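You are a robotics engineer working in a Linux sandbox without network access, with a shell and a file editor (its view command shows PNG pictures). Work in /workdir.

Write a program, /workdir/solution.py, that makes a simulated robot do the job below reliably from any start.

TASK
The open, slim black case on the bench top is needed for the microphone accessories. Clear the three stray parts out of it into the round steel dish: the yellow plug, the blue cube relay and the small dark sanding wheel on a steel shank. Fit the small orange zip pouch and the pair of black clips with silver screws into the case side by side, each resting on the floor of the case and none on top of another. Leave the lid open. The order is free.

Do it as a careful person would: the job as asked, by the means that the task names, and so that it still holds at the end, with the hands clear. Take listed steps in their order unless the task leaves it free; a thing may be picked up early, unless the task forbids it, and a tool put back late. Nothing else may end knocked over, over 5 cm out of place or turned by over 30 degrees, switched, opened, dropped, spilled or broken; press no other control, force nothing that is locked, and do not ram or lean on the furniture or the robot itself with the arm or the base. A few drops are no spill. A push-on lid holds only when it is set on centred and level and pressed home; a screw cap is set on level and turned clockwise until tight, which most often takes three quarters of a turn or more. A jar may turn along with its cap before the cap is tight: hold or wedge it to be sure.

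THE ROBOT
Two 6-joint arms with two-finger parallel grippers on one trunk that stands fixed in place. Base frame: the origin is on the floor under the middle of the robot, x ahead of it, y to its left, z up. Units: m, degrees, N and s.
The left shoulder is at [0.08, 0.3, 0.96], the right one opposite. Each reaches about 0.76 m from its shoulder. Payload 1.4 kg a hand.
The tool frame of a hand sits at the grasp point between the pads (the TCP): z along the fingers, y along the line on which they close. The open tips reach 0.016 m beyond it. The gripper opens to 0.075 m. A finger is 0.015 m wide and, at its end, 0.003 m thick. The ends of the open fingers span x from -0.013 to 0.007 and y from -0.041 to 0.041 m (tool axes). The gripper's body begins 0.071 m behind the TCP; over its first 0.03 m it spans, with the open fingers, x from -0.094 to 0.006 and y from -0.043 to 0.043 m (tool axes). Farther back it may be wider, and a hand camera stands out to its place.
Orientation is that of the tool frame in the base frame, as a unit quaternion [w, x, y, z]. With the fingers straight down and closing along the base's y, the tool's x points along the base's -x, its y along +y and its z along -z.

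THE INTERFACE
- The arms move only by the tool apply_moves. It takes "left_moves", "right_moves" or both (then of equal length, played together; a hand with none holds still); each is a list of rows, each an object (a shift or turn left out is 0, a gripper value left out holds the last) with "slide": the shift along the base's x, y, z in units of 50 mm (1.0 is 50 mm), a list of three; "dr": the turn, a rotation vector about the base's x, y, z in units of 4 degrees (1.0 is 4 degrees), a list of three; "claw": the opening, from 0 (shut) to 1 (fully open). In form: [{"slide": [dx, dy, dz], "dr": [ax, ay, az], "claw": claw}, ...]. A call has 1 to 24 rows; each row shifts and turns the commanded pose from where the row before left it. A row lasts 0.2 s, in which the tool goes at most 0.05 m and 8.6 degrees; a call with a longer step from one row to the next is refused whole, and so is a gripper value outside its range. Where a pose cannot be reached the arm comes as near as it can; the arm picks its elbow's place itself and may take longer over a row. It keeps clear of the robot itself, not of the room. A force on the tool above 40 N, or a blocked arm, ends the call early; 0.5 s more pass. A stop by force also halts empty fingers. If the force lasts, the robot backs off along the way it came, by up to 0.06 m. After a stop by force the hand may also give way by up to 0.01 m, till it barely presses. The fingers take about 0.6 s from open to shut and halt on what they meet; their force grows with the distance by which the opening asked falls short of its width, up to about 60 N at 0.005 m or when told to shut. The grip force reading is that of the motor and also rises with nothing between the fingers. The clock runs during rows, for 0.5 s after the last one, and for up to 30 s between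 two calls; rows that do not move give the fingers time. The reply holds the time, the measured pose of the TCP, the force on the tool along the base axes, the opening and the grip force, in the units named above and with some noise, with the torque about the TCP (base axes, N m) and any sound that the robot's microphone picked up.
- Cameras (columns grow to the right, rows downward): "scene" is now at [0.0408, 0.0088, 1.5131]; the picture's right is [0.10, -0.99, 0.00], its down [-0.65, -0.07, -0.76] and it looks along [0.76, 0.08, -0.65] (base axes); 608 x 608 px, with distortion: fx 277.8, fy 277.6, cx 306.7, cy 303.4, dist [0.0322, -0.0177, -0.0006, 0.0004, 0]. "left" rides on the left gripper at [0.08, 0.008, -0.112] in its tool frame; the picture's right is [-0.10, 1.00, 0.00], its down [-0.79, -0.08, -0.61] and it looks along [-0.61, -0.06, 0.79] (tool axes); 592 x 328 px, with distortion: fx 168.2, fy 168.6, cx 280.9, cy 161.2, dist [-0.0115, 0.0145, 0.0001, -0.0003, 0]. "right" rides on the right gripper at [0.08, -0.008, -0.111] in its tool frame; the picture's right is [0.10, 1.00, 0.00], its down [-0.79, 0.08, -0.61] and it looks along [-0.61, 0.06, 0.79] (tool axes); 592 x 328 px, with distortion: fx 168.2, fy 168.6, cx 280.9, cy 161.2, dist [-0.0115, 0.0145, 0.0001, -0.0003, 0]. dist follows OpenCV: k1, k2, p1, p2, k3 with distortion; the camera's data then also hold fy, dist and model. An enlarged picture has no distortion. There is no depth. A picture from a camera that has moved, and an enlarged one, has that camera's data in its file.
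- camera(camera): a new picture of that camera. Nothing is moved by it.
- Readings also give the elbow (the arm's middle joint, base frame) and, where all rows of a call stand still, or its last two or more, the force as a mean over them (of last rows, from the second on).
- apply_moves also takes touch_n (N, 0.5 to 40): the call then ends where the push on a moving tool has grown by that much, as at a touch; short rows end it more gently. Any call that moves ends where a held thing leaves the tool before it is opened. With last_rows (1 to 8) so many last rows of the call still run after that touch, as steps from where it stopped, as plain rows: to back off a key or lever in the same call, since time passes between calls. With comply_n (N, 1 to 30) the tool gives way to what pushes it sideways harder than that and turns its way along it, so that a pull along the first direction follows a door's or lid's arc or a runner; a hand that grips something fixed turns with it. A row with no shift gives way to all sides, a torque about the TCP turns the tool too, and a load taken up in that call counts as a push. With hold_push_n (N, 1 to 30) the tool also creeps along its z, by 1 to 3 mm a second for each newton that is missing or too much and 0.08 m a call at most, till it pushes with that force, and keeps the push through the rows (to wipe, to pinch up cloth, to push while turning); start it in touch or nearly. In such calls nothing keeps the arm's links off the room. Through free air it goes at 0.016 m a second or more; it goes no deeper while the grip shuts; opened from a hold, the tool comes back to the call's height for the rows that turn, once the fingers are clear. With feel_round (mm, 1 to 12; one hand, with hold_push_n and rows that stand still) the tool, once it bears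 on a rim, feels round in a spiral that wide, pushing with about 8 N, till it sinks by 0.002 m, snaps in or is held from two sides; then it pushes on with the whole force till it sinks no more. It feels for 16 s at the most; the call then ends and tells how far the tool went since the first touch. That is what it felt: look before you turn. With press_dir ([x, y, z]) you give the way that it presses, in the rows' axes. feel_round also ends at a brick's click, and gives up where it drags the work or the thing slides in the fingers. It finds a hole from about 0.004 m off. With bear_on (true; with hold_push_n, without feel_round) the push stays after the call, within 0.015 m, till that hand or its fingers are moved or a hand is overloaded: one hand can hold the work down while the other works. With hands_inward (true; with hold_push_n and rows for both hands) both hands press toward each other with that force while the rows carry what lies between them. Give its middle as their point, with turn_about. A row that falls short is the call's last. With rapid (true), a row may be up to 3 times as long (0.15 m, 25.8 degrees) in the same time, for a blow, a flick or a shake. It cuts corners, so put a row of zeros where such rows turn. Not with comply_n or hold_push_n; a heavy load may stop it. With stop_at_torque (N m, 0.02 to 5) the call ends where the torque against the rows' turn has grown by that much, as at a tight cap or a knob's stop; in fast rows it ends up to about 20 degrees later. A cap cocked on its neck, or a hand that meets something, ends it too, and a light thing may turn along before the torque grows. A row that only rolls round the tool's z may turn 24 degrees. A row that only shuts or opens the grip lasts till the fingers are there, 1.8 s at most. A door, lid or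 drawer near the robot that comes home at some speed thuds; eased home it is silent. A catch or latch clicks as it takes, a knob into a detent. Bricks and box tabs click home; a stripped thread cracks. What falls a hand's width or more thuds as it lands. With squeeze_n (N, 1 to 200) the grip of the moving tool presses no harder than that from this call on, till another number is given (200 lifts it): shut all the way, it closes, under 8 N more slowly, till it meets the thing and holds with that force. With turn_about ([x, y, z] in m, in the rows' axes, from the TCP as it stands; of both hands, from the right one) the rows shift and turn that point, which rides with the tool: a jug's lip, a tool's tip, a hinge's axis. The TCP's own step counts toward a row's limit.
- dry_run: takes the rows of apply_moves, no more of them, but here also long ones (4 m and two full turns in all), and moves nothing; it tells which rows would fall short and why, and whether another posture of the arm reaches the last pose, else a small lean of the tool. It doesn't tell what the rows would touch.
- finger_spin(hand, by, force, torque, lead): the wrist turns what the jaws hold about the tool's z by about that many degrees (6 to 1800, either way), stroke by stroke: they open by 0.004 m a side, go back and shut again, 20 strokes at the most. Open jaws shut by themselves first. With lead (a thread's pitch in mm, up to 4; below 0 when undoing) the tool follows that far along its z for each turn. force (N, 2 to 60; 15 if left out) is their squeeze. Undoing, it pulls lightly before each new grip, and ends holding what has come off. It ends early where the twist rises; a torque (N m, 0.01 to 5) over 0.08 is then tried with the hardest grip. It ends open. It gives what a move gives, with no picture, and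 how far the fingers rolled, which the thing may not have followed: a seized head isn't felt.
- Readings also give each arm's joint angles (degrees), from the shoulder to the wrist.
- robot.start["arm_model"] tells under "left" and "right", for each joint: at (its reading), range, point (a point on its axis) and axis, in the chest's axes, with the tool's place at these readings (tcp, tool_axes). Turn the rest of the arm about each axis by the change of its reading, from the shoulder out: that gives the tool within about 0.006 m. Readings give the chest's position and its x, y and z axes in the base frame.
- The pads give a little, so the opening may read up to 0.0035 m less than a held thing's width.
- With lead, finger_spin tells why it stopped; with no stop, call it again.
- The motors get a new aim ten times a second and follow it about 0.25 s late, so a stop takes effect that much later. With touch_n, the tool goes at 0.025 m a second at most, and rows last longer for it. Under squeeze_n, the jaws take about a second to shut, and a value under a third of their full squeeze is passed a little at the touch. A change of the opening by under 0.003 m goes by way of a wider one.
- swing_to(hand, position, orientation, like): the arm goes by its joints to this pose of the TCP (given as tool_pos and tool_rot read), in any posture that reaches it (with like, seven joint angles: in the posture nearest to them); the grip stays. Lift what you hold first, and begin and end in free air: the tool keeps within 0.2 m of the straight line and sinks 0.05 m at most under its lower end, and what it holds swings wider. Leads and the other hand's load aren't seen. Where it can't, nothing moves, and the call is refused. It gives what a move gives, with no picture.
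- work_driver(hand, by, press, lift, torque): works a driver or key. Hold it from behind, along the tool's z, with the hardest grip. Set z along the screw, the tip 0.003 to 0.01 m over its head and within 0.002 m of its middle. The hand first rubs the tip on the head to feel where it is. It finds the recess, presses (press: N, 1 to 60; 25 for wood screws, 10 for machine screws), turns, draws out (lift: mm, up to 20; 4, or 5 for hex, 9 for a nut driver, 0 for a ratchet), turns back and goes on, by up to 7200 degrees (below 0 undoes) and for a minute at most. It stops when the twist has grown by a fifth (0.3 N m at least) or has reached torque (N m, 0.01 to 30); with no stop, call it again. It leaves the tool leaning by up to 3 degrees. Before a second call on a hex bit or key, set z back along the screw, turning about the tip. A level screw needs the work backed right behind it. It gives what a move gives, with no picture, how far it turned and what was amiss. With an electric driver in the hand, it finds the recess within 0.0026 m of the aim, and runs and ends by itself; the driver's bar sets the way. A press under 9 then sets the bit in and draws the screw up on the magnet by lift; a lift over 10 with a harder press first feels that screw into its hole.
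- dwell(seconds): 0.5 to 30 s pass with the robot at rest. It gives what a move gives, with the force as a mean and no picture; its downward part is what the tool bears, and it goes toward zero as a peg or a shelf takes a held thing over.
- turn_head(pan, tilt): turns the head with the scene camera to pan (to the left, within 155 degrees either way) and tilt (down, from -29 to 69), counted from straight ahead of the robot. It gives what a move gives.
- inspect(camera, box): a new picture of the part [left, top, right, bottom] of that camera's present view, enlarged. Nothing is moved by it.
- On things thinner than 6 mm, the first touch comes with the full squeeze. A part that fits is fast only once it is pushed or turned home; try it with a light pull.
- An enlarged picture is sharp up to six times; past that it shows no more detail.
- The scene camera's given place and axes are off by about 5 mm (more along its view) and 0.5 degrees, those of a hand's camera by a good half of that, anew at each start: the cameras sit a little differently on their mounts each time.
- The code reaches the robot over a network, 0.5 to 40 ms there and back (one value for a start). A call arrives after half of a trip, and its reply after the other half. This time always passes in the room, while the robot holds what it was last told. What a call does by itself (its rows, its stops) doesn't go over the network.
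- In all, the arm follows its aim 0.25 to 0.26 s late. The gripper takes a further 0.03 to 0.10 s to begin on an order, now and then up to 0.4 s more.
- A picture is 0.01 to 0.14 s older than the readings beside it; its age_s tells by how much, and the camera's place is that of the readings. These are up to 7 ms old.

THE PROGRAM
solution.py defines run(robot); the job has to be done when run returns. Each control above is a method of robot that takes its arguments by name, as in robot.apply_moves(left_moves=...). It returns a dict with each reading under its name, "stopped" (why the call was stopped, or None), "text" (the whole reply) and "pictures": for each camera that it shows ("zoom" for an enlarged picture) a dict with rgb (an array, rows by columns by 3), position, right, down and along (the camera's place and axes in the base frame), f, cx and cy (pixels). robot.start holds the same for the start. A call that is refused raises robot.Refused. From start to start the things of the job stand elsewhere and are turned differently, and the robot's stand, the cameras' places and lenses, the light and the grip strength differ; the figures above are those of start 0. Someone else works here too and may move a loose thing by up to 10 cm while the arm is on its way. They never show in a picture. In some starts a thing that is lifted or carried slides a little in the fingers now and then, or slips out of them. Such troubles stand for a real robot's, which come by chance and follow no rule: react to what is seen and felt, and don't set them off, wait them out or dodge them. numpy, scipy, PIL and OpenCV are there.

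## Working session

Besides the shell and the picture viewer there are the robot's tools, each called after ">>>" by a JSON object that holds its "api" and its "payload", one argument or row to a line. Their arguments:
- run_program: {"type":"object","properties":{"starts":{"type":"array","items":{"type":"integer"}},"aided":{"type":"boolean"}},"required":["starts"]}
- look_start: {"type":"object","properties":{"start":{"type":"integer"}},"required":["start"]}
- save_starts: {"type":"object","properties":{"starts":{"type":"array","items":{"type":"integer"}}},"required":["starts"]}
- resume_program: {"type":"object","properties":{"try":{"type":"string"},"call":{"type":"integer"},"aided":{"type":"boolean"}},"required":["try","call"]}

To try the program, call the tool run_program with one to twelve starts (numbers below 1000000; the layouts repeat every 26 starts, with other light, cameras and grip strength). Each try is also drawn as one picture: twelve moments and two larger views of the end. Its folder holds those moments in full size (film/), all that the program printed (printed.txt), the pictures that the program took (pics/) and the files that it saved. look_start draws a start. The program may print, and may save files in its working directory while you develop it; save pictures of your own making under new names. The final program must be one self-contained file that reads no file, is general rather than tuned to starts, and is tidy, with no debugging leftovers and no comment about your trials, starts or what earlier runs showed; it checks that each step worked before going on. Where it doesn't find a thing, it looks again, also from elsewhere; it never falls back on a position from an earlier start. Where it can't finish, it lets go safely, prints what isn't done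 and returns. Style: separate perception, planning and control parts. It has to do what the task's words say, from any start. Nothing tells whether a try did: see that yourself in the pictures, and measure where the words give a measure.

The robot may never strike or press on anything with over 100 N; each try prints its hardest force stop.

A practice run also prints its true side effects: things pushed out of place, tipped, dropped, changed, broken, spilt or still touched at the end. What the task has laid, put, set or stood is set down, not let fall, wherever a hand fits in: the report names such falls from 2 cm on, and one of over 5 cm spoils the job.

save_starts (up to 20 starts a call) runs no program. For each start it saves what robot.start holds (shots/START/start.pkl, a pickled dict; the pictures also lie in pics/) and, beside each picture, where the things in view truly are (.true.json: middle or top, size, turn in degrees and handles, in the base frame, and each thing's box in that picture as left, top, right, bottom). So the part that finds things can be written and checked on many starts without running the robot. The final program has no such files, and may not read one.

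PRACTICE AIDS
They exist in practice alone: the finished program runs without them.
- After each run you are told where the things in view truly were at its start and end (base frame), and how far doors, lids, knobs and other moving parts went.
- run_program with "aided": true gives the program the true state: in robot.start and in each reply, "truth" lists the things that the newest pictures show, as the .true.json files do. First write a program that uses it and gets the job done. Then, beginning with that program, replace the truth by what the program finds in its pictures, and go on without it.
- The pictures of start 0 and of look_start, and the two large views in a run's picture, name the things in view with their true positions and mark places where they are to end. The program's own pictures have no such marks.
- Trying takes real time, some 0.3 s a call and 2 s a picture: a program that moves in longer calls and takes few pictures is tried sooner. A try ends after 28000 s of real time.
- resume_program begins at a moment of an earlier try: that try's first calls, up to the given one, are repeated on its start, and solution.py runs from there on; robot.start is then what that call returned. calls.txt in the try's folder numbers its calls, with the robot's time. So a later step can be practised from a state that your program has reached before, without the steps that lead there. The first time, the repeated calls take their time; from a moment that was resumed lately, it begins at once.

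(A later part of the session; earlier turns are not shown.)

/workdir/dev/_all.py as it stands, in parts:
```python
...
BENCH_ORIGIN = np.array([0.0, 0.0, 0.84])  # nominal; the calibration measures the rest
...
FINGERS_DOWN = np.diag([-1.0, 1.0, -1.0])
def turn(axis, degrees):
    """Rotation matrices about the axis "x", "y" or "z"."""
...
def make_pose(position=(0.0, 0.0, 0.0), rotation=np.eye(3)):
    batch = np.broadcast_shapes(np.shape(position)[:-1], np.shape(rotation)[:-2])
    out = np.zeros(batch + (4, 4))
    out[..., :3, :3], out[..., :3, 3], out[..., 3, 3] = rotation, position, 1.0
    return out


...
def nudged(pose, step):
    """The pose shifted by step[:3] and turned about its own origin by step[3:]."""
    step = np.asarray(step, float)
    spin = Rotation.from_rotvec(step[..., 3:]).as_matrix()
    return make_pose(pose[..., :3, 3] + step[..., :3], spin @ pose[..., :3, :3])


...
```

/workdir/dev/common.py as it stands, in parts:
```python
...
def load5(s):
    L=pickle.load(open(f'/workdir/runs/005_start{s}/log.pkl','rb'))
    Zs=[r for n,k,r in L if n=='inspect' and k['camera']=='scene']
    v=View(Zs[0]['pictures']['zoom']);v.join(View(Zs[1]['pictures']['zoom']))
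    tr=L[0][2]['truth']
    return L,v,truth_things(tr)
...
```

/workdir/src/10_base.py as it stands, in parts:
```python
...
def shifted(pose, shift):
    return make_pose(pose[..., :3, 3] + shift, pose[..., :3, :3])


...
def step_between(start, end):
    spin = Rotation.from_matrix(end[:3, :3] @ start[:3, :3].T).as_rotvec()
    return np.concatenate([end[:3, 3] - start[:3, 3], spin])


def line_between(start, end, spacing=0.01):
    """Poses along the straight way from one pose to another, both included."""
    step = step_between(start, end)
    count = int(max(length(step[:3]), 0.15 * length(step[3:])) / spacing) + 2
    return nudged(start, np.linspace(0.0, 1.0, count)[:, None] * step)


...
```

View /workdir/v/b.png

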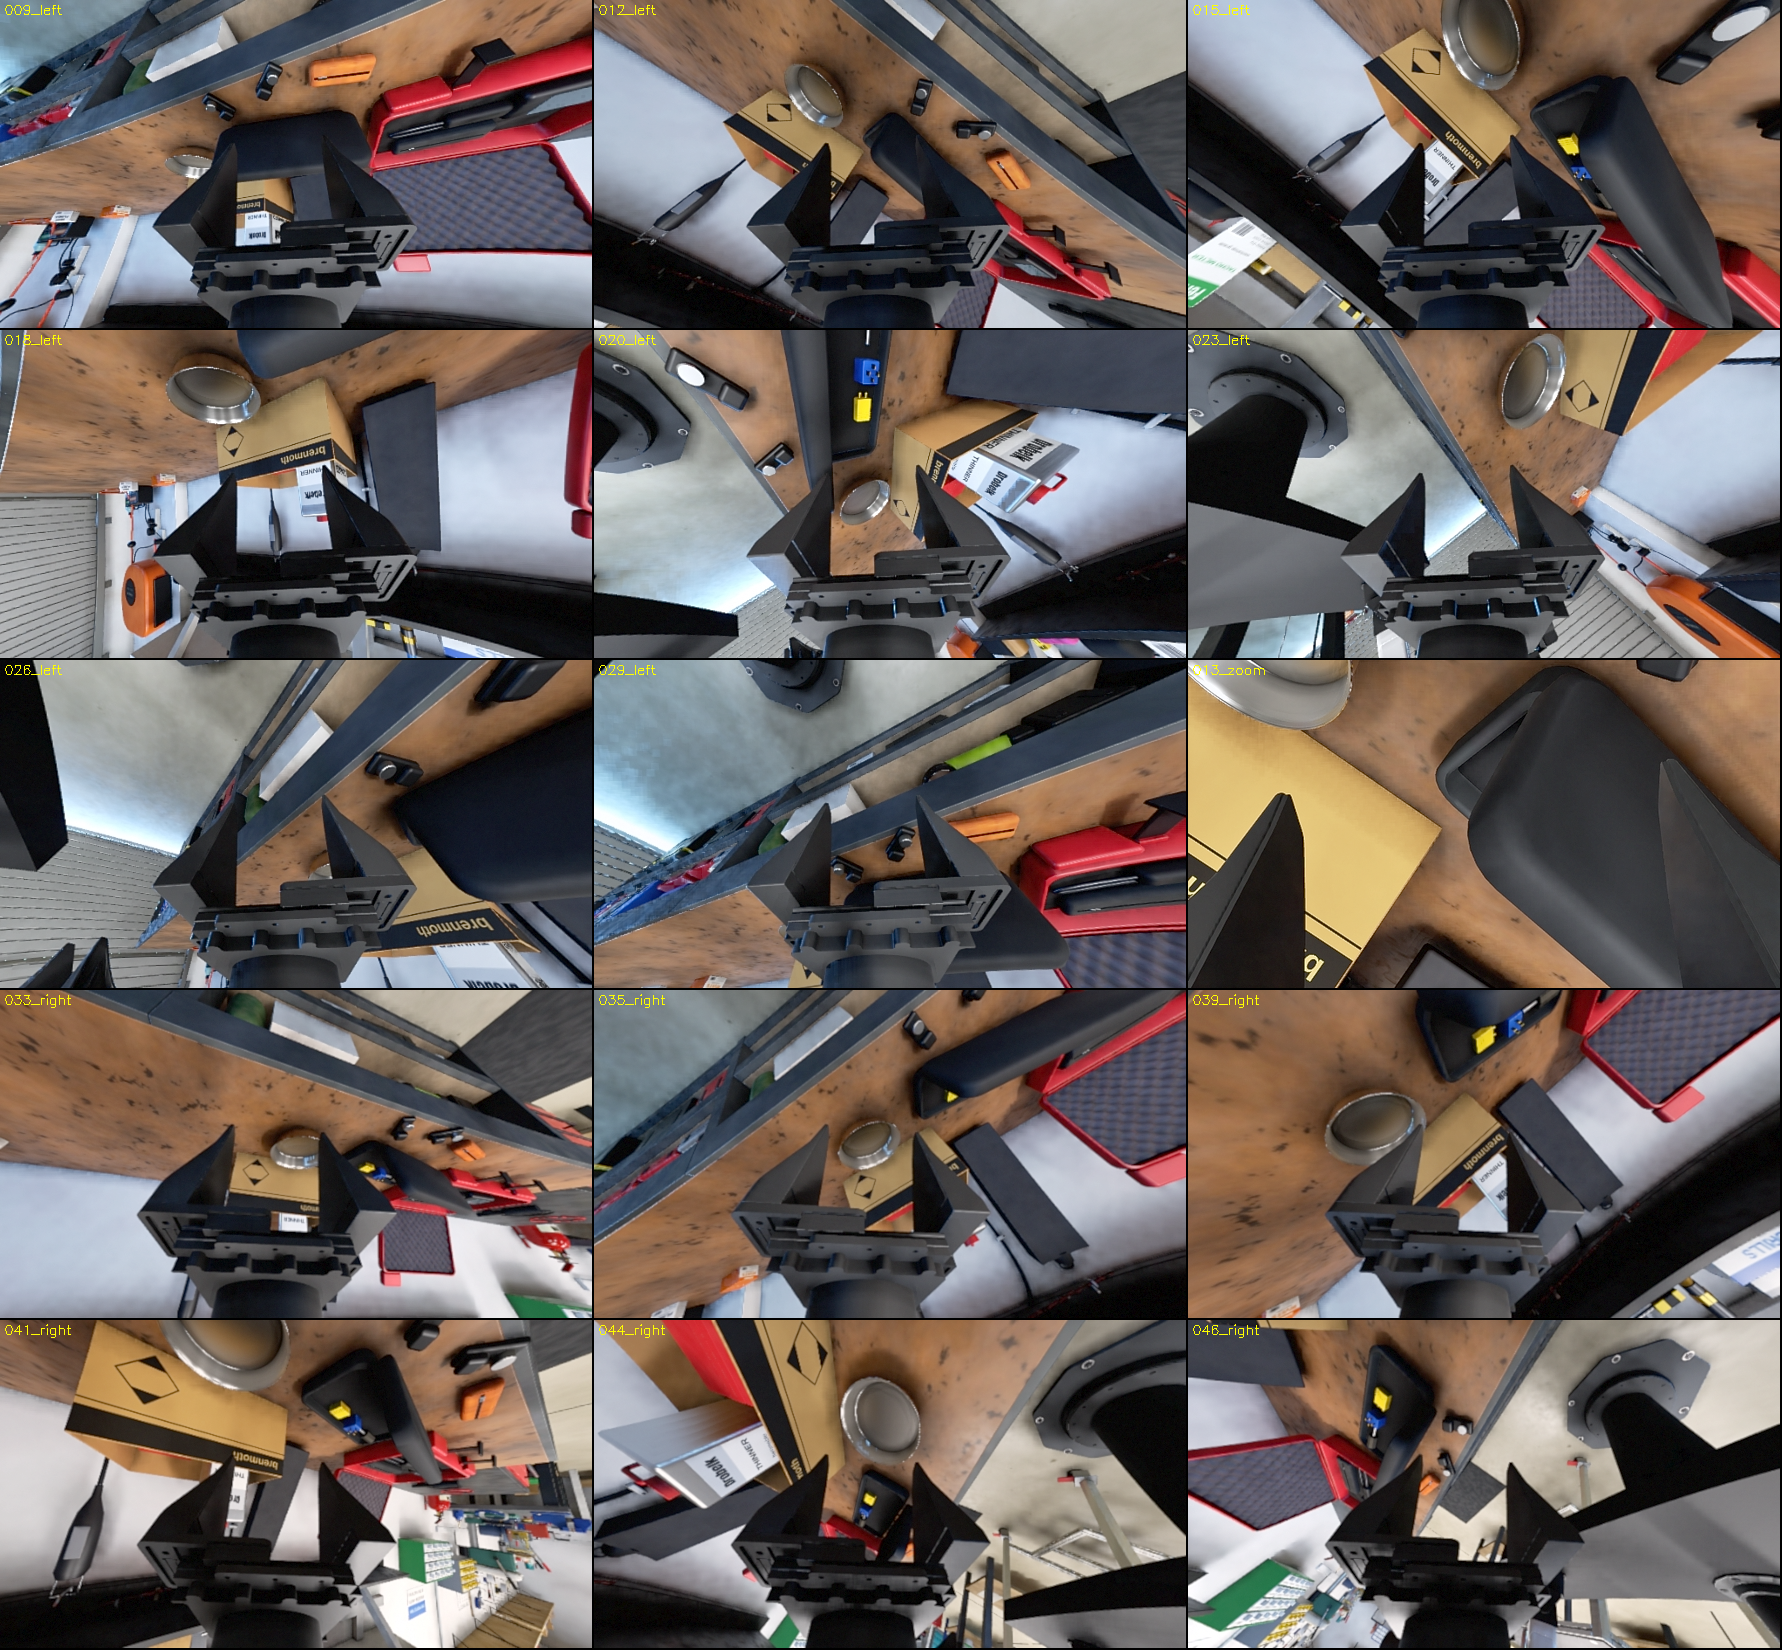

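```bash
cd /workdir && cat > src/25_arm.py <<'E'
# ======================================================================================
# The shape of an arm
# ======================================================================================

FEET = {"left": np.array([0.06, 0.3, 0.12]), "right": np.array([0.06, -0.3, 0.12])}
LINKS = (0.02, 0.264, 0.2523, 0.074)
WRIST_TO_TCP = np.array([0.044, 0.0, 0.1664])
JOINT_LOW = np.array([-100.0, 2.0, 21.0, -70.0, -82.0, -112.0])
JOINT_HIGH = np.array([100.0, 150.0, 150.0, 97.0, 82.0, 112.0])
FULL_OPENING = 0.075
TIP = 0.016
FINGER_BACK = 0.007
FINGER = np.array([  # along the tool's z: the slanted edge's x and the thickness
    (0.016, -0.007, 0.003), (0.008, -0.013, 0.004), (0.0, -0.019, 0.0055),
    (-0.01, -0.028, 0.008), (-0.02, -0.038, 0.011), (-0.03, -0.048, 0.0145),
    (-0.045, -0.067, 0.02), (-0.06, -0.094, 0.025)])


def arm_chain(side, joints):
    """The tool's pose, and a point on each joint's axis with that axis, at these angles."""
    swing, raise_, elbow, nod, wave, roll = np.moveaxis(joints, -1, 0)
    plane = turn("z", swing)
    points = [np.broadcast_to(FEET[side], plane.shape[:-1])]
    for size, slope in zip(LINKS, (0 * swing, raise_, raise_ - elbow, raise_ - elbow - nod)):
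        link = plane @ turn("y", -slope)
        points.append(points[-1] + size * link[..., 0])
    tool = link @ turn("z", -wave) @ turn("y", 90) @ turn("z", roll)
    axes = [plane[..., 2], -plane[..., 1], plane[..., 1], plane[..., 1], -link[..., 2],
            tool[..., 2]]
    return (make_pose(points[-1] + tool @ WRIST_TO_TCP, tool),
            np.stack(points + points[-1:], axis=-2), np.stack(axes, axis=-2))


def arm_joints(side, poses):
    """The joint angles for these tool poses; out of reach, the elbow comes out straight."""
    foot, upper, fore, neck = LINKS
    x, y, z = np.moveaxis(poses[..., :3, 3] - poses[..., :3, :3] @ WRIST_TO_TCP - FEET[side], -1, 0)
    swing = np.arctan2(y, x)
    tool = turn("z", -np.degrees(swing)) @ poses[..., :3, :3]
    slope = np.arctan2(tool[..., 0, 2], -tool[..., 2, 2]) - np.pi / 2
    out, up = np.hypot(x, y) - foot - neck * np.cos(slope), z - neck * np.sin(slope)
    elbow = np.arccos(np.clip((out**2 + up**2 - upper**2 - fore**2) / (2 * upper * fore), -1, 1))
    raise_ = np.arctan2(up, out) + np.arctan2(fore * np.sin(elbow), upper + fore * np.cos(elbow))
    wave = np.arcsin(np.clip(-tool[..., 1, 2], -1, 1))
    roll = np.arctan2(tool[..., 1, 0], tool[..., 1, 1])
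    return np.degrees(np.stack([swing, raise_, elbow, raise_ - elbow - slope, wave, roll], axis=-1))


def joint_slack(side, poses):
    """Degrees left to the nearest joint limit; below zero where a pose is out of reach."""
    joints = arm_joints(side, poses)
    return np.minimum(joints - JOINT_LOW, JOINT_HIGH - joints).min(axis=-1)


def read_pose(reply, side):
    rotation = Rotation.from_quat(np.roll(reply[side + "_tool_rot"], -1)).as_matrix()
    return make_pose(np.array(reply[side + "_tool_pos"]) - BENCH_ORIGIN, rotation)


E
cat > dev/fric.py <<'E'
from common import *
for s in (3,10,13,21):
    L,v,T=load5(s)
    if s==3: print(L[0][2]['arm_model']['left']['range'])
    for h in('left','right'):
        cmd=make_pose((0.4,0.3 if h=='left' else -.3,0.05),FINGERS_DOWN)
        r0=read_pose(L[0][2],h);cmd=r0.copy();print(s,h,'start',(r0[:3,3])*1e3)
        for n,k,r in L:
            if n=='apply_moves' and h+'_moves' in k:
                q0=arm_joints(h,cmd)
                for row in k[h+'_moves']: cmd=nudged(cmd,np.r_[np.array(row['slide'])*.05,np.radians(np.array(row.get('dr',[0,0,0]))*4)])
                q=arm_joints(h,cmd);m=read_pose(r,h);qm=arm_joints(h,m);j=np.delete(r[h+'_joint angles'],2)
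                assert abs(arm_chain(h,q)[0]-cmd).max()<1e-6
                if h=='left' or s==3: print('  dq',(q-q0).round(),'lag',q-qm,'dp',(m[:3,3]-cmd[:3,3])*1e3, (qm.round(1),j) if s==3 and h=='left' else '')
E
python3 dev/fric.py
```

```text
[[-148.0, 173.0], [-88.0, 118.0], [0.0, 0.0], [2.0, 175.0], [-88.0, 88.0], [2.0, 178.0], [-118.0, 118.0]]
3 left start [397.  300.7  46.3]
  dq [34. 32. 16.  1. -0. -0.] lag [ 0.13  0.29  0.09  0.18  0.2  -0.05] dp [ 1.   0.7 -0.8] (array([34.2, 95.3, 95.3, 75. , -0.2,  0.1]), array([-34.2,  -5.4, 109.2,  61.2,  90.2,   0. ]))
  dq [-47. -14. -24.   0.   0.   0.] lag [-0.12 -0.67 -0.87  0.32 -0.21 -0.14] dp [-2.3   0.8  -0.29] (array([-12.4,  82.2,  72.1,  75. ,   0.2,   0.1]), array([12.4,  7.8, 85.9, 61.2, 89.8, -0.1]))
  dq [-15. -10. -12.  -2.   3. -65.] lag [-0.24 -0.32 -0.03 -0.54  0.31 -0.34] dp [-0.9  3.7  0.9] (array([-27. ,  71.8,  58.8,  73.4,   2.8, -64.3]), array([27. , 18.2, 72.6, 59.5, 87.2, 64.3]))
  dq [  1. -16. -13. -21.   1.  -2.] lag [ 0.22 -0.71 -0.53 -0.61  0.34 -0.45] dp [-4.4  0.9  0.9] (array([-26.2,  56.6,  46.5,  52.6,   3.4, -66.2]), array([26.2, 33.3, 60.5, 38.6, 86.6, 66.2]))
  dq [-1. -0. -8.  7. -4. 67.] lag [-0.12 -0.55 -0.79  0.45 -0.19  0.32] dp [-0.8  0.8  1. ] (array([-26.4,  56.2,  38.9,  59. ,   0.2,  -0.3]), array([26.5, 33.8, 52.8, 45.2, 89.9,  0.3]))
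  dq [ 4.  3.  5. 12. -3. 66.] lag [ 0.25  0.47 -0.46  0.69 -0.46  0.41] dp [ 0.7 -4.3 -6.1] (array([-22.3,  58.5,  43.5,  70.4,  -2.6,  65.2]), array([ 22.3,  31.6,  57.1,  56.7,  92.6, -65.2]))
  dq [-24.   9.  11.   3.   0.  -1.] lag [-0.02  0.35  0.02  0.17 -0.15  0.04] dp [ 0.7 -1.1 -2.4] (array([-45.7,  67.6,  54. ,  74. ,  -2.8,  64.8]), array([ 45.7,  22.3,  67.8,  60.1,  92.8, -64.9]))
  dq [  3. -18.  -6.   8.   3. -65.] lag [ 0.32 -0.36  0.01 -0.3   0.42 -0.17] dp [-1.5 -0.1  2.7] (array([-43.5,  50.8,  48. ,  82.8,  -0.4,   0.2]), array([43.5, 39.2, 61.8, 68.9, 90.4, -0.1]))
  dq [25. 19. 30. -1.  0.  0.] lag [ 0.19  0.71  0.37 -0.29  0.25 -0.01] dp [ 0.1 -0.4 -2.1] (array([-18.6,  69.2,  78.1,  81.7,  -0.2,   0. ]), array([18.6, 20.8, 91.9, 67.9, 90.3,  0. ]))
  dq [53. 26. 17. -6.  0.  0.] lag [ 0.18  0.56  0.54 -0.46  0.38  0.2 ] dp [0.4 0.4 0. ] (array([34.1, 95. , 94.9, 75.6, -0.4, -0.2]), array([-34.1,  -5. , 108.6,  61.9,  90.4,   0.2]))
3 right start [ 397.8 -299.8   45.3]
  dq [-35.  32.  16.   2.  -0.   0.] lag [-0.28  0.43  0.41  0.2  -0.5   0.17] dp [ 2.1 -1.8  0.2] 
  dq [ 47. -14. -24.   0.  -0.  -0.] lag [ 0.21 -0.39 -0.4  -0.12  0.24  0.09] dp [-2.1  -1.2   0.11] 
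  dq [ 15. -10. -12.  -2.  -3.  65.] lag [ 0.28 -0.29 -0.15 -0.63 -0.21  0.36] dp [-1.5 -4.  -0.1] 
  dq [ -1. -16. -13. -21.  -1.   2.] lag [-0.15 -0.9  -0.79 -0.43 -0.22  0.43] dp [-4.5 -1.4  1.5] 
  dq [  1.  -0.  -8.   7.   4. -67.] lag [ 0.16 -0.09 -0.23  0.07  0.25 -0.08] dp [-0.  -0.9 -0.6] 
  dq [ -4.   3.   5.  12.   3. -66.] lag [-0.26  0.85  0.42 -0.06  0.16 -0.24] dp [ 1.   3.5 -5.1] 
  dq [24.  9. 11.  3. -0.  1.] lag [ 0.    0.79  0.57 -0.04  0.12 -0.05] dp [ 1.6  2.1 -2.9] 
  dq [ -3. -18.  -6.   8.  -3.  65.] lag [-0.23 -0.62 -0.35  0.11 -0.25  0.5 ] dp [-0.9 -0.   3. ] 
  dq [-25.  19.  30.  -1.  -0.  -0.] lag [-0.19  0.88  0.68 -0.41 -0.13  0.13] dp [ 0.9  0.9 -1.8] 
  dq [-53.  26.  17.  -6.  -0.  -0.] lag [-0.11  0.49  0.58 -0.46 -0.28  0.23] dp [ 0.3 -0.8  0.5] 
10 left start [397.3 297.8  45.8]
  dq [35. 32. 16.  1. -0. -0.] lag [0.57 0.33 0.32 0.31 0.19 0.17] dp [ 3.6 -0.3  0.2] 
  dq [-47. -14. -24.   0.   0.   0.] lag [-0.11 -0.6  -0.63  0.17 -0.24  0.23] dp [-2.1   0.3   0.41] 
  dq [-15. -10. -12.  -2.   3. -65.] lag [-0.34 -0.75 -0.83 -0.16 -0.08 -0.45] dp [-2.5  4.2  0.2] 
  dq [  1. -16. -13. -21.   1.  -2.] lag [ 0.01 -0.87 -0.74 -0.21  0.01 -0.18] dp [-3.4  1.6  2.5] 
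  dq [-1. -0. -8.  7. -4. 67.] lag [-0.3  -0.06 -0.02  0.06 -0.2   0.54] dp [0.9 1.7 0.6] 
  dq [ 4.  3.  5. 12. -3. 66.] lag [ 0.22  1.06  0.83  0.22 -0.09  0.69] dp [ 3.  -3.9 -3.9] 
  dq [-24.   9.  11.   3.   0.  -1.] lag [-0.26  0.   -1.12  0.77 -0.16 -0.36] dp [ 1.2  1.3 -5.4] 
  dq [  3. -18.  -6.   8.   3. -65.] lag [ 0.26 -0.32  0.27 -0.2   0.28 -0.26] dp [-0.4 -1.   3.5] 
  dq [25. 19. 30. -1.  0.  0.] lag [ 0.25  0.29  0.16 -0.15  0.3   0.04] dp [-0.2 -0.5 -0.8] 
  dq [53. 26. 17. -6.  0.  0.] lag [ 0.2   0.18  0.16 -0.24  0.32  0.22] dp [-0.1 -0.3 -0.1] 
10 right start [ 396.9 -299.7   44.5]
13 left start [397.2 300.9  44.4]
  dq [34. 32. 16.  1. -0. -0.] lag [ 0.29  0.88  0.79  0.42  0.24 -0.01] dp [4.9 2.5 0.1] 
  dq [-47. -14. -24.   0.   0.   0.] lag [-0.5  -0.31 -0.06 -0.01 -0.35 -0.48] dp [-0.1   2.6   1.51] 
  dq [-15. -10. -12.  -2.   3. -65.] lag [-0.34 -0.57 -0.62 -0.12  0.15 -0.51] dp [-1.2  4.3 -0. ] 
  dq [  1. -16. -13. -21.   1.  -2.] lag [ 0.06 -0.51  0.18 -1.13  0.22 -0.56] dp [-3.5  1.9  2.6] 
  dq [-1. -0. -8.  7. -4. 67.] lag [-0.2  -0.1  -0.56  0.22 -0.34  0.33] dp [-0.2  0.9 -2.3] 
  dq [ 4.  3.  5. 12. -3. 66.] lag [ 0.37  0.89  0.37  0.22 -0.18  0.36] dp [ 1.5 -4.9 -5.2] 
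  dq [-24.   9.  11.   3.   0.  -1.] lag [-0.22  0.83  0.64 -0.07 -0.4  -0.35] dp [ 2.6 -1.6 -2.9] 
  dq [  3. -18.  -6.   8.   3. -65.] lag [ 0.3  -0.38 -0.01 -0.07  0.48 -0.45] dp [-0.5 -0.3  2.7] 
  dq [25. 19. 30. -1.  0.  0.] lag [ 0.14  0.46 -0.13  0.21  0.17  0.05] dp [-0.1 -0.3 -3. ] 
  dq [53. 26. 17. -6.  0.  0.] lag [-0.33  0.58  0.24 -0.09 -0.   -0.27] dp [-0.3  1.9 -1.4] 
13 right start [ 393.6 -302.6   44.5]
21 left start [398.2 300.7  45.4]
  dq [34. 32. 16.  2. -0. -0.] lag [ 0.16  0.29  0.19  0.11 -0.05 -0.1 ] dp [ 1.6  0.1 -0.3] 
  dq [-47. -14. -24.   0.   0.   0.] lag [ 0.01 -0.44 -0.35 -0.1  -0.06  0.44] dp [-2.2  -0.1   0.71] 
  dq [-15. -10. -12.  -2.   3. -65.] lag [-0.3  -0.43 -0.08 -0.42  0.04 -0.67] dp [-1.1  3.6  1.7] 
  dq [  1. -16. -13. -21.   1.  -2.] lag [ 0.17 -0.69 -0.69 -0.48  0.18 -0.15] dp [-4.3  0.8  0.2] 
  dq [-1. -0. -8.  7. -4. 67.] lag [-0.22 -0.37  0.2  -0.19 -0.35  0.54] dp [-0.5  1.   4.4] 
  dq [ 4.  3.  5. 12. -3. 66.] lag [ 0.17  1.02  0.49  0.32 -0.41  0.31] dp [ 2.7 -4.1 -5.5] 
  dq [-24.   9.  11.   3.   0.  -1.] lag [-0.14  0.29 -0.27  0.42 -0.3   0.02] dp [ 1.1 -0.7 -3.4] 
  dq [  3. -18.  -6.   8.   3. -65.] lag [ 0.1  -0.41  0.15 -0.19  0.25 -0.38] dp [0.2 0.2 3.7] 
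  dq [25. 19. 30. -1.  0.  0.] lag [-0.01  0.38  0.27 -0.4   0.27 -0.21] dp [-0.2  1.1 -0.7] 
  dq [53. 26. 17. -6.  0.  0.] lag [ 0.15  0.71  0.62 -0.64  0.28 -0.18] dp [ 0.   0.3 -0.3] 
21 right start [ 398.3 -302.5   44.6]
```

```bash
cd /workdir && cat > dev/ex4.py <<'E'

def run(robot):
    np.set_printoptions(suppress=True,precision=1,linewidth=200)
    h='left';S=dict(cmd=read_pose(robot.start,h));out=open('o.txt','w')
    def send(poses):
        rows=[]
        for p in poses:
            d=step_between(S['cmd'],p);S['cmd']=p;rows.append(dict(slide=list(d[:3]/.05),dr=list(np.degrees(d[3:])/4)))
        for i in range(0,len(rows),24): r=robot.apply_moves(left_moves=rows[i:i+24])
        return read_pose(r,h)
    def go(p):
        a,b=arm_joints(h,S['cmd']),arm_joints(h,p);n=int(abs(a-b).max()/4)+1
        return send(arm_chain(h,np.linspace(a,b,n+1)[1:])[0])
    F=np.array([.25,.55,.4,.35,.25,.3])
    rng=np.random.default_rng(0)
    for pos,t,ro in(((.40,.2,.09),5,0),((.45,-.13,.11),35,0),((.45,-.13,.11),35,80),((.46,-.2,.11),48,10)):
        az=np.degrees(np.arctan2(pos[1]-.3,pos[0]-.06));P=make_pose(pos,turn('z',az)@turn('y',-t)@FINGERS_DOWN@turn('z',ro))
        top=shifted(P,-.04*P[:3,2]);q=arm_joints(h,P);print('pose',q,file=out)
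        for mode in ('int','dither','dither2','int'):
            go(shifted(top,rng.normal(size=3)*.008));m=send(line_between(S['cmd'],P,.008)[1:]);e=step_between(P,m);s=f'{mode} {e[:3]*1e3}'
            if mode=='int':
                for i in range(5):
                    m=send([shifted(S['cmd'],-e[:3])]);e=step_between(P,m);s+=f' {e[:3]*1e3}'
            else:
                for i in range(2):
                    A=np.linspace(1.8,.4,12)*(-1)**np.arange(12)
                    if mode=='dither2': A=np.repeat(A[1:],2)
                    m=send(arm_chain(h,q+np.r_[A,0][:,None]*F)[0]);e=step_between(P,m);s+=f' {e[:3]*1e3} {10*(q-arm_joints(h,m))}'
                r=robot.dwell(seconds=2);s+=f' dwell {step_between(P,read_pose(r,h))[:3]*1e3}'
            print(s,file=out)
        for ax in range(3):
            go(P);s=f'ax{ax} '
            for d in (2,4,6,8,10,8,6,4,2,0,-2,-4,-6,-8):
                m=send([shifted(P,np.eye(3)[ax]*d*1e-3)]);s+=f' {d}:{step_between(P,m)[ax]*1e3:.1f}'
            print(s,file=out)
    out.close()
E
cat src/10_base.py src/25_arm.py dev/ex4.py > solution.py
```

```text
(no output)
```

>>> {"api": "run_program", "payload": {
  "starts": [0,3],
  "aided": true
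}}

```text
start 0: the program ran to its end; ended at 303 s after 276 calls; force stops 0; side effects: none; picture: runs/006_start0/film.png
truly, at the start (base frame, m): flap wheel middle [0.64, 0.123, 0.865], turned -90.0 degrees; steel parts dish middle [0.636, -0.134, 0.861], turned 65.0 degrees; relay middle [0.64, 0.19, 0.867], turned -90.0 degrees; power connector middle [0.64, 0.245, 0.861], turned -90.0 degrees; zip pouch middle [0.501, 0.299, 0.851], turned 20.0 degrees; microphone case top [0.665, 0.2, 0.854], turned -91.0 degrees; microphone clip middle [0.486, 0.08, 0.853], turned 148.0 degrees; microphone clip middle [0.485, 0.189, 0.853], turned 117.0 degrees; borescope case right catch middle [0.553, 0.488, 0.873], turned to -0.0 degrees (shut 0.0, open 85.0); microphone case middle [0.665, 0.2, 0.855], turned -91.0 degrees; tool case middle [0.589, -0.505, 0.655], turned -88.0 degrees; borescope case left catch middle [0.553, 0.632, 0.873], turned to -0.0 degrees (shut 0.0, open 85.0); microphone case lid middle [0.755, 0.198, 0.929], turned to 100.0 degrees (shut 0.0, open 100.0); parts box middle [0.59, -0.12, 0.615], turned -92.0 degrees; tool case middle [0.589, -0.505, 0.615], turned -89.0 degrees; zip pouch middle [0.6, -0.305, 0.54], turned -90.0 degrees
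truly, at the end (base frame, m): flap wheel middle [0.64, 0.123, 0.865], turned -90.0 degrees; steel parts dish middle [0.636, -0.134, 0.861], turned 65.0 degrees; relay middle [0.64, 0.19, 0.867], turned -90.0 degrees; power connector middle [0.64, 0.245, 0.861], turned -90.0 degrees; zip pouch middle [0.501, 0.299, 0.851], turned 20.0 degrees; microphone case top [0.665, 0.2, 0.854], turned -91.0 degrees; microphone clip middle [0.486, 0.08, 0.853], turned 148.0 degrees; microphone clip middle [0.485, 0.189, 0.853], turned 117.0 degrees; parts box middle [0.59, -0.12, 0.615], turned -92.0 degrees; tool case middle [0.589, -0.505, 0.655], turned -88.0 degrees; tool case middle [0.589, -0.505, 0.615], turned -89.0 degrees; zip pouch middle [0.6, -0.305, 0.54], turned -90.0 degrees; tool case middle [0.589, -0.505, 0.575], turned -90.0 degrees; parts box middle [0.9, -0.17, 0.896], turned -90.0 degrees; parts box middle [0.6, -0.1, 0.515], turned -90.0 degrees
truly, parts that move: borescope case right catch turns from 0 (shut) to 85 (open) degrees: -0 at the start, -0 to -0 on the way, -0 at the end; borescope case left catch turns from 0 (shut) to 85 (open) degrees: -0 at the start, -0 to -0 on the way, -0 at the end; microphone case lid turns from 0 (shut) to 100 (open) degrees: 100 at the start, 100 to 100 on the way, 100 at the end

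start 3: the program ran to its end; ended at 297 s after 276 calls; force stops 0; side effects: none; picture: runs/006_start3/film.png
truly, at the start (base frame, m): flap wheel middle [0.62, 0.171, 0.864], turned -93.0 degrees; steel parts dish middle [0.513, -0.004, 0.861], turned 177.0 degrees; relay middle [0.629, 0.239, 0.867], turned -93.0 degrees; power connector middle [0.632, 0.293, 0.861], turned -93.0 degrees; zip pouch middle [0.51, 0.34, 0.851], turned 159.0 degrees; microphone case top [0.654, 0.247, 0.854], turned -94.0 degrees; microphone clip middle [0.506, 0.164, 0.853], turned -59.0 degrees; microphone clip middle [0.511, 0.246, 0.853], turned -45.0 degrees; microphone case middle [0.654, 0.247, 0.855], turned -94.0 degrees; borescope case right catch middle [0.553, 0.538, 0.873], turned to -0.0 degrees (shut 0.0, open 85.0); tool case middle [0.589, -0.455, 0.655], turned -88.0 degrees; microphone case lid middle [0.744, 0.24, 0.929], turned to 99.8 degrees (shut 0.0, open 100.0); tool case middle [0.589, -0.455, 0.615], turned -89.0 degrees; tool case middle [0.589, -0.455, 0.575], turned -90.0 degrees; zip pouch middle [0.6, -0.255, 0.54], turned -90.0 degrees; parts box middle [0.59, -0.07, 0.615], turned -92.0 degrees
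truly, at the end (base frame, m): flap wheel middle [0.62, 0.171, 0.864], turned -93.0 degrees; steel parts dish middle [0.513, -0.004, 0.861], turned 177.0 degrees; relay middle [0.629, 0.239, 0.867], turned -93.0 degrees; power connector middle [0.632, 0.293, 0.861], turned -93.0 degrees; zip pouch middle [0.51, 0.34, 0.851], turned 159.0 degrees; microphone case top [0.654, 0.247, 0.854], turned -94.0 degrees; microphone clip middle [0.506, 0.164, 0.853], turned -59.0 degrees; microphone clip middle [0.511, 0.246, 0.853], turned -45.0 degrees; tool case middle [0.589, -0.455, 0.655], turned -88.0 degrees; parts box middle [0.59, -0.07, 0.615], turned -92.0 degrees; tool case middle [0.589, -0.455, 0.615], turned -89.0 degrees; tool case middle [0.589, -0.455, 0.575], turned -90.0 degrees; zip pouch middle [0.6, -0.255, 0.54], turned -90.0 degrees
truly, parts that move: borescope case right catch turns from 0 (shut) to 85 (open) degrees: -0 at the start, -0 to -0 on the way, -0 at the end; microphone case lid turns from 0 (shut) to 100 (open) degrees: 99.8 at the start, 99.8 to 99.8 on the way, 99.8 at the end
```

```bash
cd /workdir && cat runs/006*/o.txt
```

```text
pose [-16.4  66.2  72.6  78.6   0.    0. ]
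int [0.6 0.6 1.2] [0.5 0.7 0.5] [-0.6 -0.7 -1.1] [-0.6 -0.3 -1.1] [-1.2  0.3 -0.6] [ 1.4 -0.7  2.5]
dither [ 2.2 -1.1  2.1] [0.1 0.2 0.2] [-0.3  0.3  0.8 -0.8  0.2  0.2] [-1.1  0.4 -0.4] [-0.7 -0.3 -1.5 -1.1 -1.3 -0.2] dwell [-1.1  0.4 -0.4]
dither2 [1.7 1.2 2. ] [0.3 0.1 0.6] [-0.3  1.8  3.8 -3.4  0.1  0.2] [-1.9  0.5 -0.6] [ 0.2 -1.8 -4.2 -0.1 -0.2 -1.6] dwell [-1.8  0.5 -0.5]
int [ 1.1 -1.9  7.1] [ 0.2  0.5 -1.9] [ 0.   0.1 -1.9] [-1.1  0.8 -1.8] [-0.8  0.6 -0.1] [-0.8  0.7 -0.1]
ax0  2:0.7 4:2.7 6:4.6 8:6.4 10:9.1 8:9.1 6:8.1 4:4.7 2:2.5 0:0.5 -2:-1.5 -4:-3.4 -6:-5.1 -8:-7.6
ax1  2:1.8 4:3.4 6:5.2 8:6.9 10:8.8 8:8.3 6:7.2 4:6.5 2:4.5 0:3.3 -2:0.8 -4:-1.6 -6:-4.1 -8:-6.8
ax2  2:2.9 4:2.9 6:3.1 8:6.0 10:7.3 8:7.1 6:7.3 4:6.3 2:4.4 0:2.3 -2:0.6 -4:-2.5 -6:-4.5 -8:-5.2
pose [-47.8  36.4  23.6  67.7   0.   -0. ]
int [-0.5  0.3  5.9] [-0.1  0.3  2.9] [-0.7  0.8 -4.6] [ 0.4 -0.1  2.6] [ 0.4 -0.4  2.9] [ 0.2 -0.2 -5.3]
dither [-4.1  2.8  4.5] [0.6 1.8 1.9] [-1.9 -3.  -1.3 -1.5 -1.1 -1.1] [-0.7  1.8 -7.5] [-0.5  3.  -8.1  1.7  0.5 -0.4] dwell [-0.6  1.8 -7.3]
dither2 [0.1 2.3 6.8] [-0.4  1.7 -3.8] [ -1.3  -1.8 -10.3   3.8  -1.7  -1. ] [ 0.   0.5 -2.6] [-0.8 -0.3 -5.7  3.3 -2.  -1.9] dwell [ 0.   0.6 -2.7]
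int [0.7 1.9 5.4] [ 0.   0.4 -1.8] [ 0.  -0.7  0.9] [ 0.5 -0.4  1.4] [-0.3  0.  -3.2] [-0.3  0.1  1.5]
ax0  2:2.7 4:3.0 6:5.2 8:7.4 10:8.7 8:8.1 6:6.4 4:3.3 2:3.3 0:0.9 -2:-1.0 -4:-2.7 -6:-4.6 -8:-6.6
ax1  2:0.8 4:3.6 6:6.6 8:8.6 10:10.4 8:10.2 6:7.6 4:5.5 2:3.5 0:1.5 -2:-0.2 -4:-2.0 -6:-4.8 -8:-6.6
ax2  2:-7.9 4:-1.3 6:1.1 8:9.0 10:14.1 8:14.4 6:7.8 4:6.5 2:-0.5 0:-6.2 -2:-7.4 -4:-11.9 -6:-13.4 -8:-15.9
pose [-52.8  47.4  48.1  54.4  -2.9  75.9]
int [-2.3  4.5  3.4] [ 0.8 -1.   0.8] [ 1.5 -1.8  1.5] [ 0.1  0.2 -6. ] [-0.9  1.7 -6.2] [ 0.9 -1.6  8.7]
dither [-1.9  3.1  3.2] [-0.8  1.6 -1. ] [-0.4 -1.7 -3.5 -1.7 -0.5 -1.7] [-1.1  2.3 -2.8] [-0.9 -1.2 -5.4 -2.1 -1.5 -2.3] dwell [-1.   2.2 -2.8]
dither2 [-3.6  4.3  5.9] [0.6 0.8 4.2] [-1.1 -3.7  1.9 -2.9 -0.6 -1.4] [-0.5  1.   1.3] [-1.6 -3.4 -2.  -1.9 -5.2 -2.1] dwell [-0.5  0.9  1.1]
int [-2.   3.1  5.3] [-0.8  0.5 -0.9] [ 0.  -0.1 -0.3] [ 0.1 -0.1 -0.2] [ 0.1 -0.1 -0.2] [-0.2 -0.4 -0. ]
ax0  2:0.4 4:0.6 6:2.6 8:5.2 10:7.6 8:7.4 6:5.8 4:4.0 2:2.5 0:0.7 -2:-1.6 -4:-3.3 -6:-5.5 -8:-7.5
ax1  2:1.4 4:3.6 6:6.4 8:8.6 10:10.2 8:10.2 6:8.1 4:6.2 2:4.3 0:2.1 -2:0.2 -4:-1.9 -6:-3.6 -8:-5.1
ax2  2:-6.1 4:-5.0 6:-1.8 8:-0.9 10:2.1 8:2.0 6:2.4 4:-0.5 2:-3.4 0:-5.9 -2:-6.6 -4:-9.0 -6:-8.6 -8:-9.4
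pose [-52.1  33.   24.   51.   -0.6   9.5]
int [-0.7  0.8  6.2] [-0.2 -0.2  4.9] [-0.3  0.2 -2.4] [-0.3  0.2 -2.7] [0.  0.  1.9] [ 0.5  0.2 -0.2]
dither [-1.7  3.   7.8] [-0.3  1.5  0.9] [ -0.5  -7.  -11.3   4.6  -0.3  -2. ] [-0.2 -0.6  7.7] [ 0.6 -8.6 -3.6  3.6  0.2 -0.3] dwell [-0.1 -0.6  7.7]
dither2 [-0.3  2.1  9.4] [-0.4 -0.2  4.7] [ 0.2 -3.4  2.4 -2.4 -1.1 -1.5] [-1.2  0.5  0.8] [ 0.8 -5.9 -9.4  3.8  0.8 -1.1] dwell [-1.2  0.5  0.7]
int [-0.7  0.6  8. ] [0.8 0.6 1.3] [-0.2 -0.1 -0.5] [-0.3  0.7 -3.5] [ 0.3 -0.4  1.3] [ 0.3 -0.5  1.7]
ax0  2:1.7 4:2.3 6:3.9 8:5.9 10:7.8 8:7.2 6:4.3 4:2.8 2:1.1 0:0.2 -2:-2.9 -4:-5.1 -6:-7.6 -8:-8.8
ax1  2:0.2 4:2.7 6:5.9 8:7.8 10:9.1 8:9.0 6:6.1 4:4.0 2:2.5 0:0.7 -2:-0.8 -4:-3.3 -6:-5.0 -8:-6.7
ax2  2:-11.7 4:-2.2 6:7.6 8:14.1 10:19.6 8:11.9 6:8.9 4:1.9 2:-1.7 0:-5.6 -2:-8.9 -4:-11.3 -6:-13.1 -8:-16.4
pose [-16.4  66.2  72.6  78.6   0.    0. ]
int [-0.2 -0.7  1.5] [ 0.4 -0.7  0.5] [0.6 0.2 0.4] [-0.2  0.  -1. ] [-0.2  0.  -1. ] [-0.2  0.  -1. ]
dither [ 0.1 -1.1  1.7] [-0.8  0.1 -0.2] [-0.2 -0.6 -1.4 -0.4 -1.1 -0.8] [-0.9  0.2 -0.3] [-0.3  0.3 -0.5 -1.6 -1.3 -2. ] dwell [-0.8  0.2 -0.2]
dither2 [0.8 1.5 1.1] [-0.9  0.7 -0.8] [-0.3  1.5 -0.1 -2.2  0.9  0.2] [-0.5  0.5 -0.4] [ 0.   1.3  0.7 -2.1  1.  -0.7] dwell [-0.5  0.5 -0.4]
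int [-0.2 -2.3  5.8] [0.4 0.  0.8] [-0.3  1.  -1. ] [-0.4  0.8 -1.1] [-0.8  0.6 -1.5] [-0.3  0.1 -1.3]
ax0  2:0.0 4:1.8 6:3.1 8:5.2 10:8.3 8:8.3 6:6.7 4:4.3 2:1.1 0:0.3 -2:-2.4 -4:-4.6 -6:-6.0 -8:-7.5
ax1  2:1.2 4:2.4 6:4.2 8:6.5 10:8.4 8:7.5 6:7.1 4:6.1 2:4.3 0:1.8 -2:0.3 -4:-2.2 -6:-4.2 -8:-6.3
ax2  2:2.5 4:3.2 6:3.4 8:6.4 10:7.4 8:7.4 6:7.2 4:6.6 2:4.5 0:3.3 -2:2.1 -4:0.7 -6:-2.3 -8:-3.4
pose [-47.8  36.4  23.6  67.7   0.   -0. ]
int [-1.8 -0.1  5.4] [ 0.4 -0.8  4.2] [ 0.   0.6 -7. ] [0.4 0.2 2.3] [ 0.2  0.3 -1.3] [ 0.2  0.5 -0.9]
dither [-3.7  2.4  4.2] [ 0.4  1.1 -2.8] [-0.4  1.6 -2.1  0.3  1.9 -0.2] [-0.4  1.   0.4] [  0.1  -6.7 -11.9   6.1   1.7   1. ] dwell [-0.4  1.1 -0. ]
dither2 [-0.1  4.6  5.2] [-0.5  0.7  2.4] [-0.  -4.7 -3.7  0.4 -0.1 -1.2] [-0.7  1.1 -1.7] [-0.3 -3.  -8.5  3.  -0.7 -1.9] dwell [-0.7  1.1 -2. ]
int [0.1 2.  1.7] [-0.7  1.   1.3] [ 1.7 -0.2  3.7] [-0.1 -0.1 -7.2] [-0.5  0.3 -0.4] [ 1.  -0.7  6.1]
ax0  2:1.3 4:2.7 6:4.3 8:5.7 10:8.7 8:7.6 6:5.2 4:3.9 2:2.4 0:1.1 -2:-1.4 -4:-3.2 -6:-4.7 -8:-7.3
ax1  2:-0.1 4:3.7 6:5.6 8:8.2 10:9.9 8:9.5 6:7.4 4:5.7 2:4.1 0:2.0 -2:0.2 -4:-1.8 -6:-3.7 -8:-6.2
ax2  2:-8.1 4:-6.7 6:0.8 8:2.7 10:9.6 8:9.5 6:5.4 4:1.0 2:-3.9 0:-7.7 -2:-8.2 -4:-9.8 -6:-12.8 -8:-13.9
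pose [-52.8  47.4  48.1  54.4  -2.9  75.9]
int [-1.2  4.4  2.7] [ 0.1 -0.8  1.2] [ 0.4 -1.3  1.7] [ 0.9 -1.5 -0. ] [-0.5  0.3 -5.4] [-1.4  1.6 -6.1]
dither [-4.9  3.3  3.1] [-1.2  1.3  1.2] [-1.  -7.  -9.2  3.2 -4.3 -2.8] [-1.4  0.9 -0.3] [-0.3 -3.5 -5.5  0.3 -3.3 -1.8] dwell [-1.4  0.9 -0.2]
dither2 [-4.1  2.6  3.6] [-1.5  0.5  0.4] [ 0.8 -2.  -1.4 -3.  -0.3 -1.6] [-1.4  1.1 -2. ] [ 0.8 -2.1 -6.9  1.6  1.  -2. ] dwell [-0.7  1.5 -2.1]
int [-3.4  3.6  3.6] [-0.2  0.2 -0.7] [ 1.3 -1.8  1.8] [ 1.6 -1.5  0.3] [-0.4  0.4 -7. ] [-0.8  1.5 -4.8]
ax0  2:-0.1 4:0.4 6:2.7 8:4.7 10:7.1 8:6.7 6:5.6 4:4.1 2:2.7 0:0.8 -2:-2.1 -4:-4.0 -6:-6.0 -8:-8.4
ax1  2:2.6 4:3.3 6:5.3 8:7.5 10:10.0 8:9.9 6:8.6 4:6.6 2:3.8 0:1.7 -2:1.1 -4:-1.6 -6:-3.5 -8:-5.4
ax2  2:-7.8 4:-7.6 6:-5.7 8:-2.6 10:-1.4 8:-1.3 6:-1.1 4:-0.7 2:-4.3 0:-3.7 -2:-5.4 -4:-6.4 -6:-10.9 -8:-11.6
pose [-52.1  33.   24.   51.   -0.6   9.5]
int [-2.5  0.2  6.7] [-0.3 -0.3  2.5] [ 0.   0.2 -2.3] [ 0.   0.3 -2.1] [ 0.6 -0.2  1.5] [ 0.5 -0.2  1.2]
dither [-1.4  1.3  9.7] [-0.6  1.1 -0. ] [ -0.6  -5.5 -10.1   4.   -2.   -2.3] [-1.   0.9  1.1] [ 0.1 -2.4 -0.9 -3.4 -0.9 -2.1] dwell [-1.   0.9  1.2]
dither2 [-0.2  1.8  7.4] [-1.2  0.6  2.1] [ 0.8  0.3  6.8 -9.   0.1 -3. ] [-0.7 -0.7  3.7] [ 0.8 -3.5 -0.4  0.4 -0.3 -0.2] dwell [-0.7 -0.4  3.3]
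int [-1.3 -0.2  8. ] [-0.8 -0.8  1.7] [ 0.2  0.5 -2. ] [-0.2  0.1 -2.2] [ 0.3  0.8 -1. ] [1.5 0.2 2.6]
ax0  2:-0.3 4:1.9 6:2.7 8:4.1 10:7.2 8:7.0 6:5.7 4:2.1 2:1.7 0:0.4 -2:-2.5 -4:-4.3 -6:-6.3 -8:-8.7
ax1  2:-0.7 4:1.7 6:4.4 8:7.5 10:9.5 8:9.2 6:7.8 4:5.1 2:2.4 0:1.2 -2:-0.9 -4:-2.0 -6:-4.7 -8:-7.0
ax2  2:-9.8 4:-3.9 6:0.5 8:7.1 10:10.1 8:6.4 6:6.9 4:-0.6 2:-5.1 0:-5.6 -2:-9.1 -4:-11.8 -6:-10.9 -8:-14.7
```

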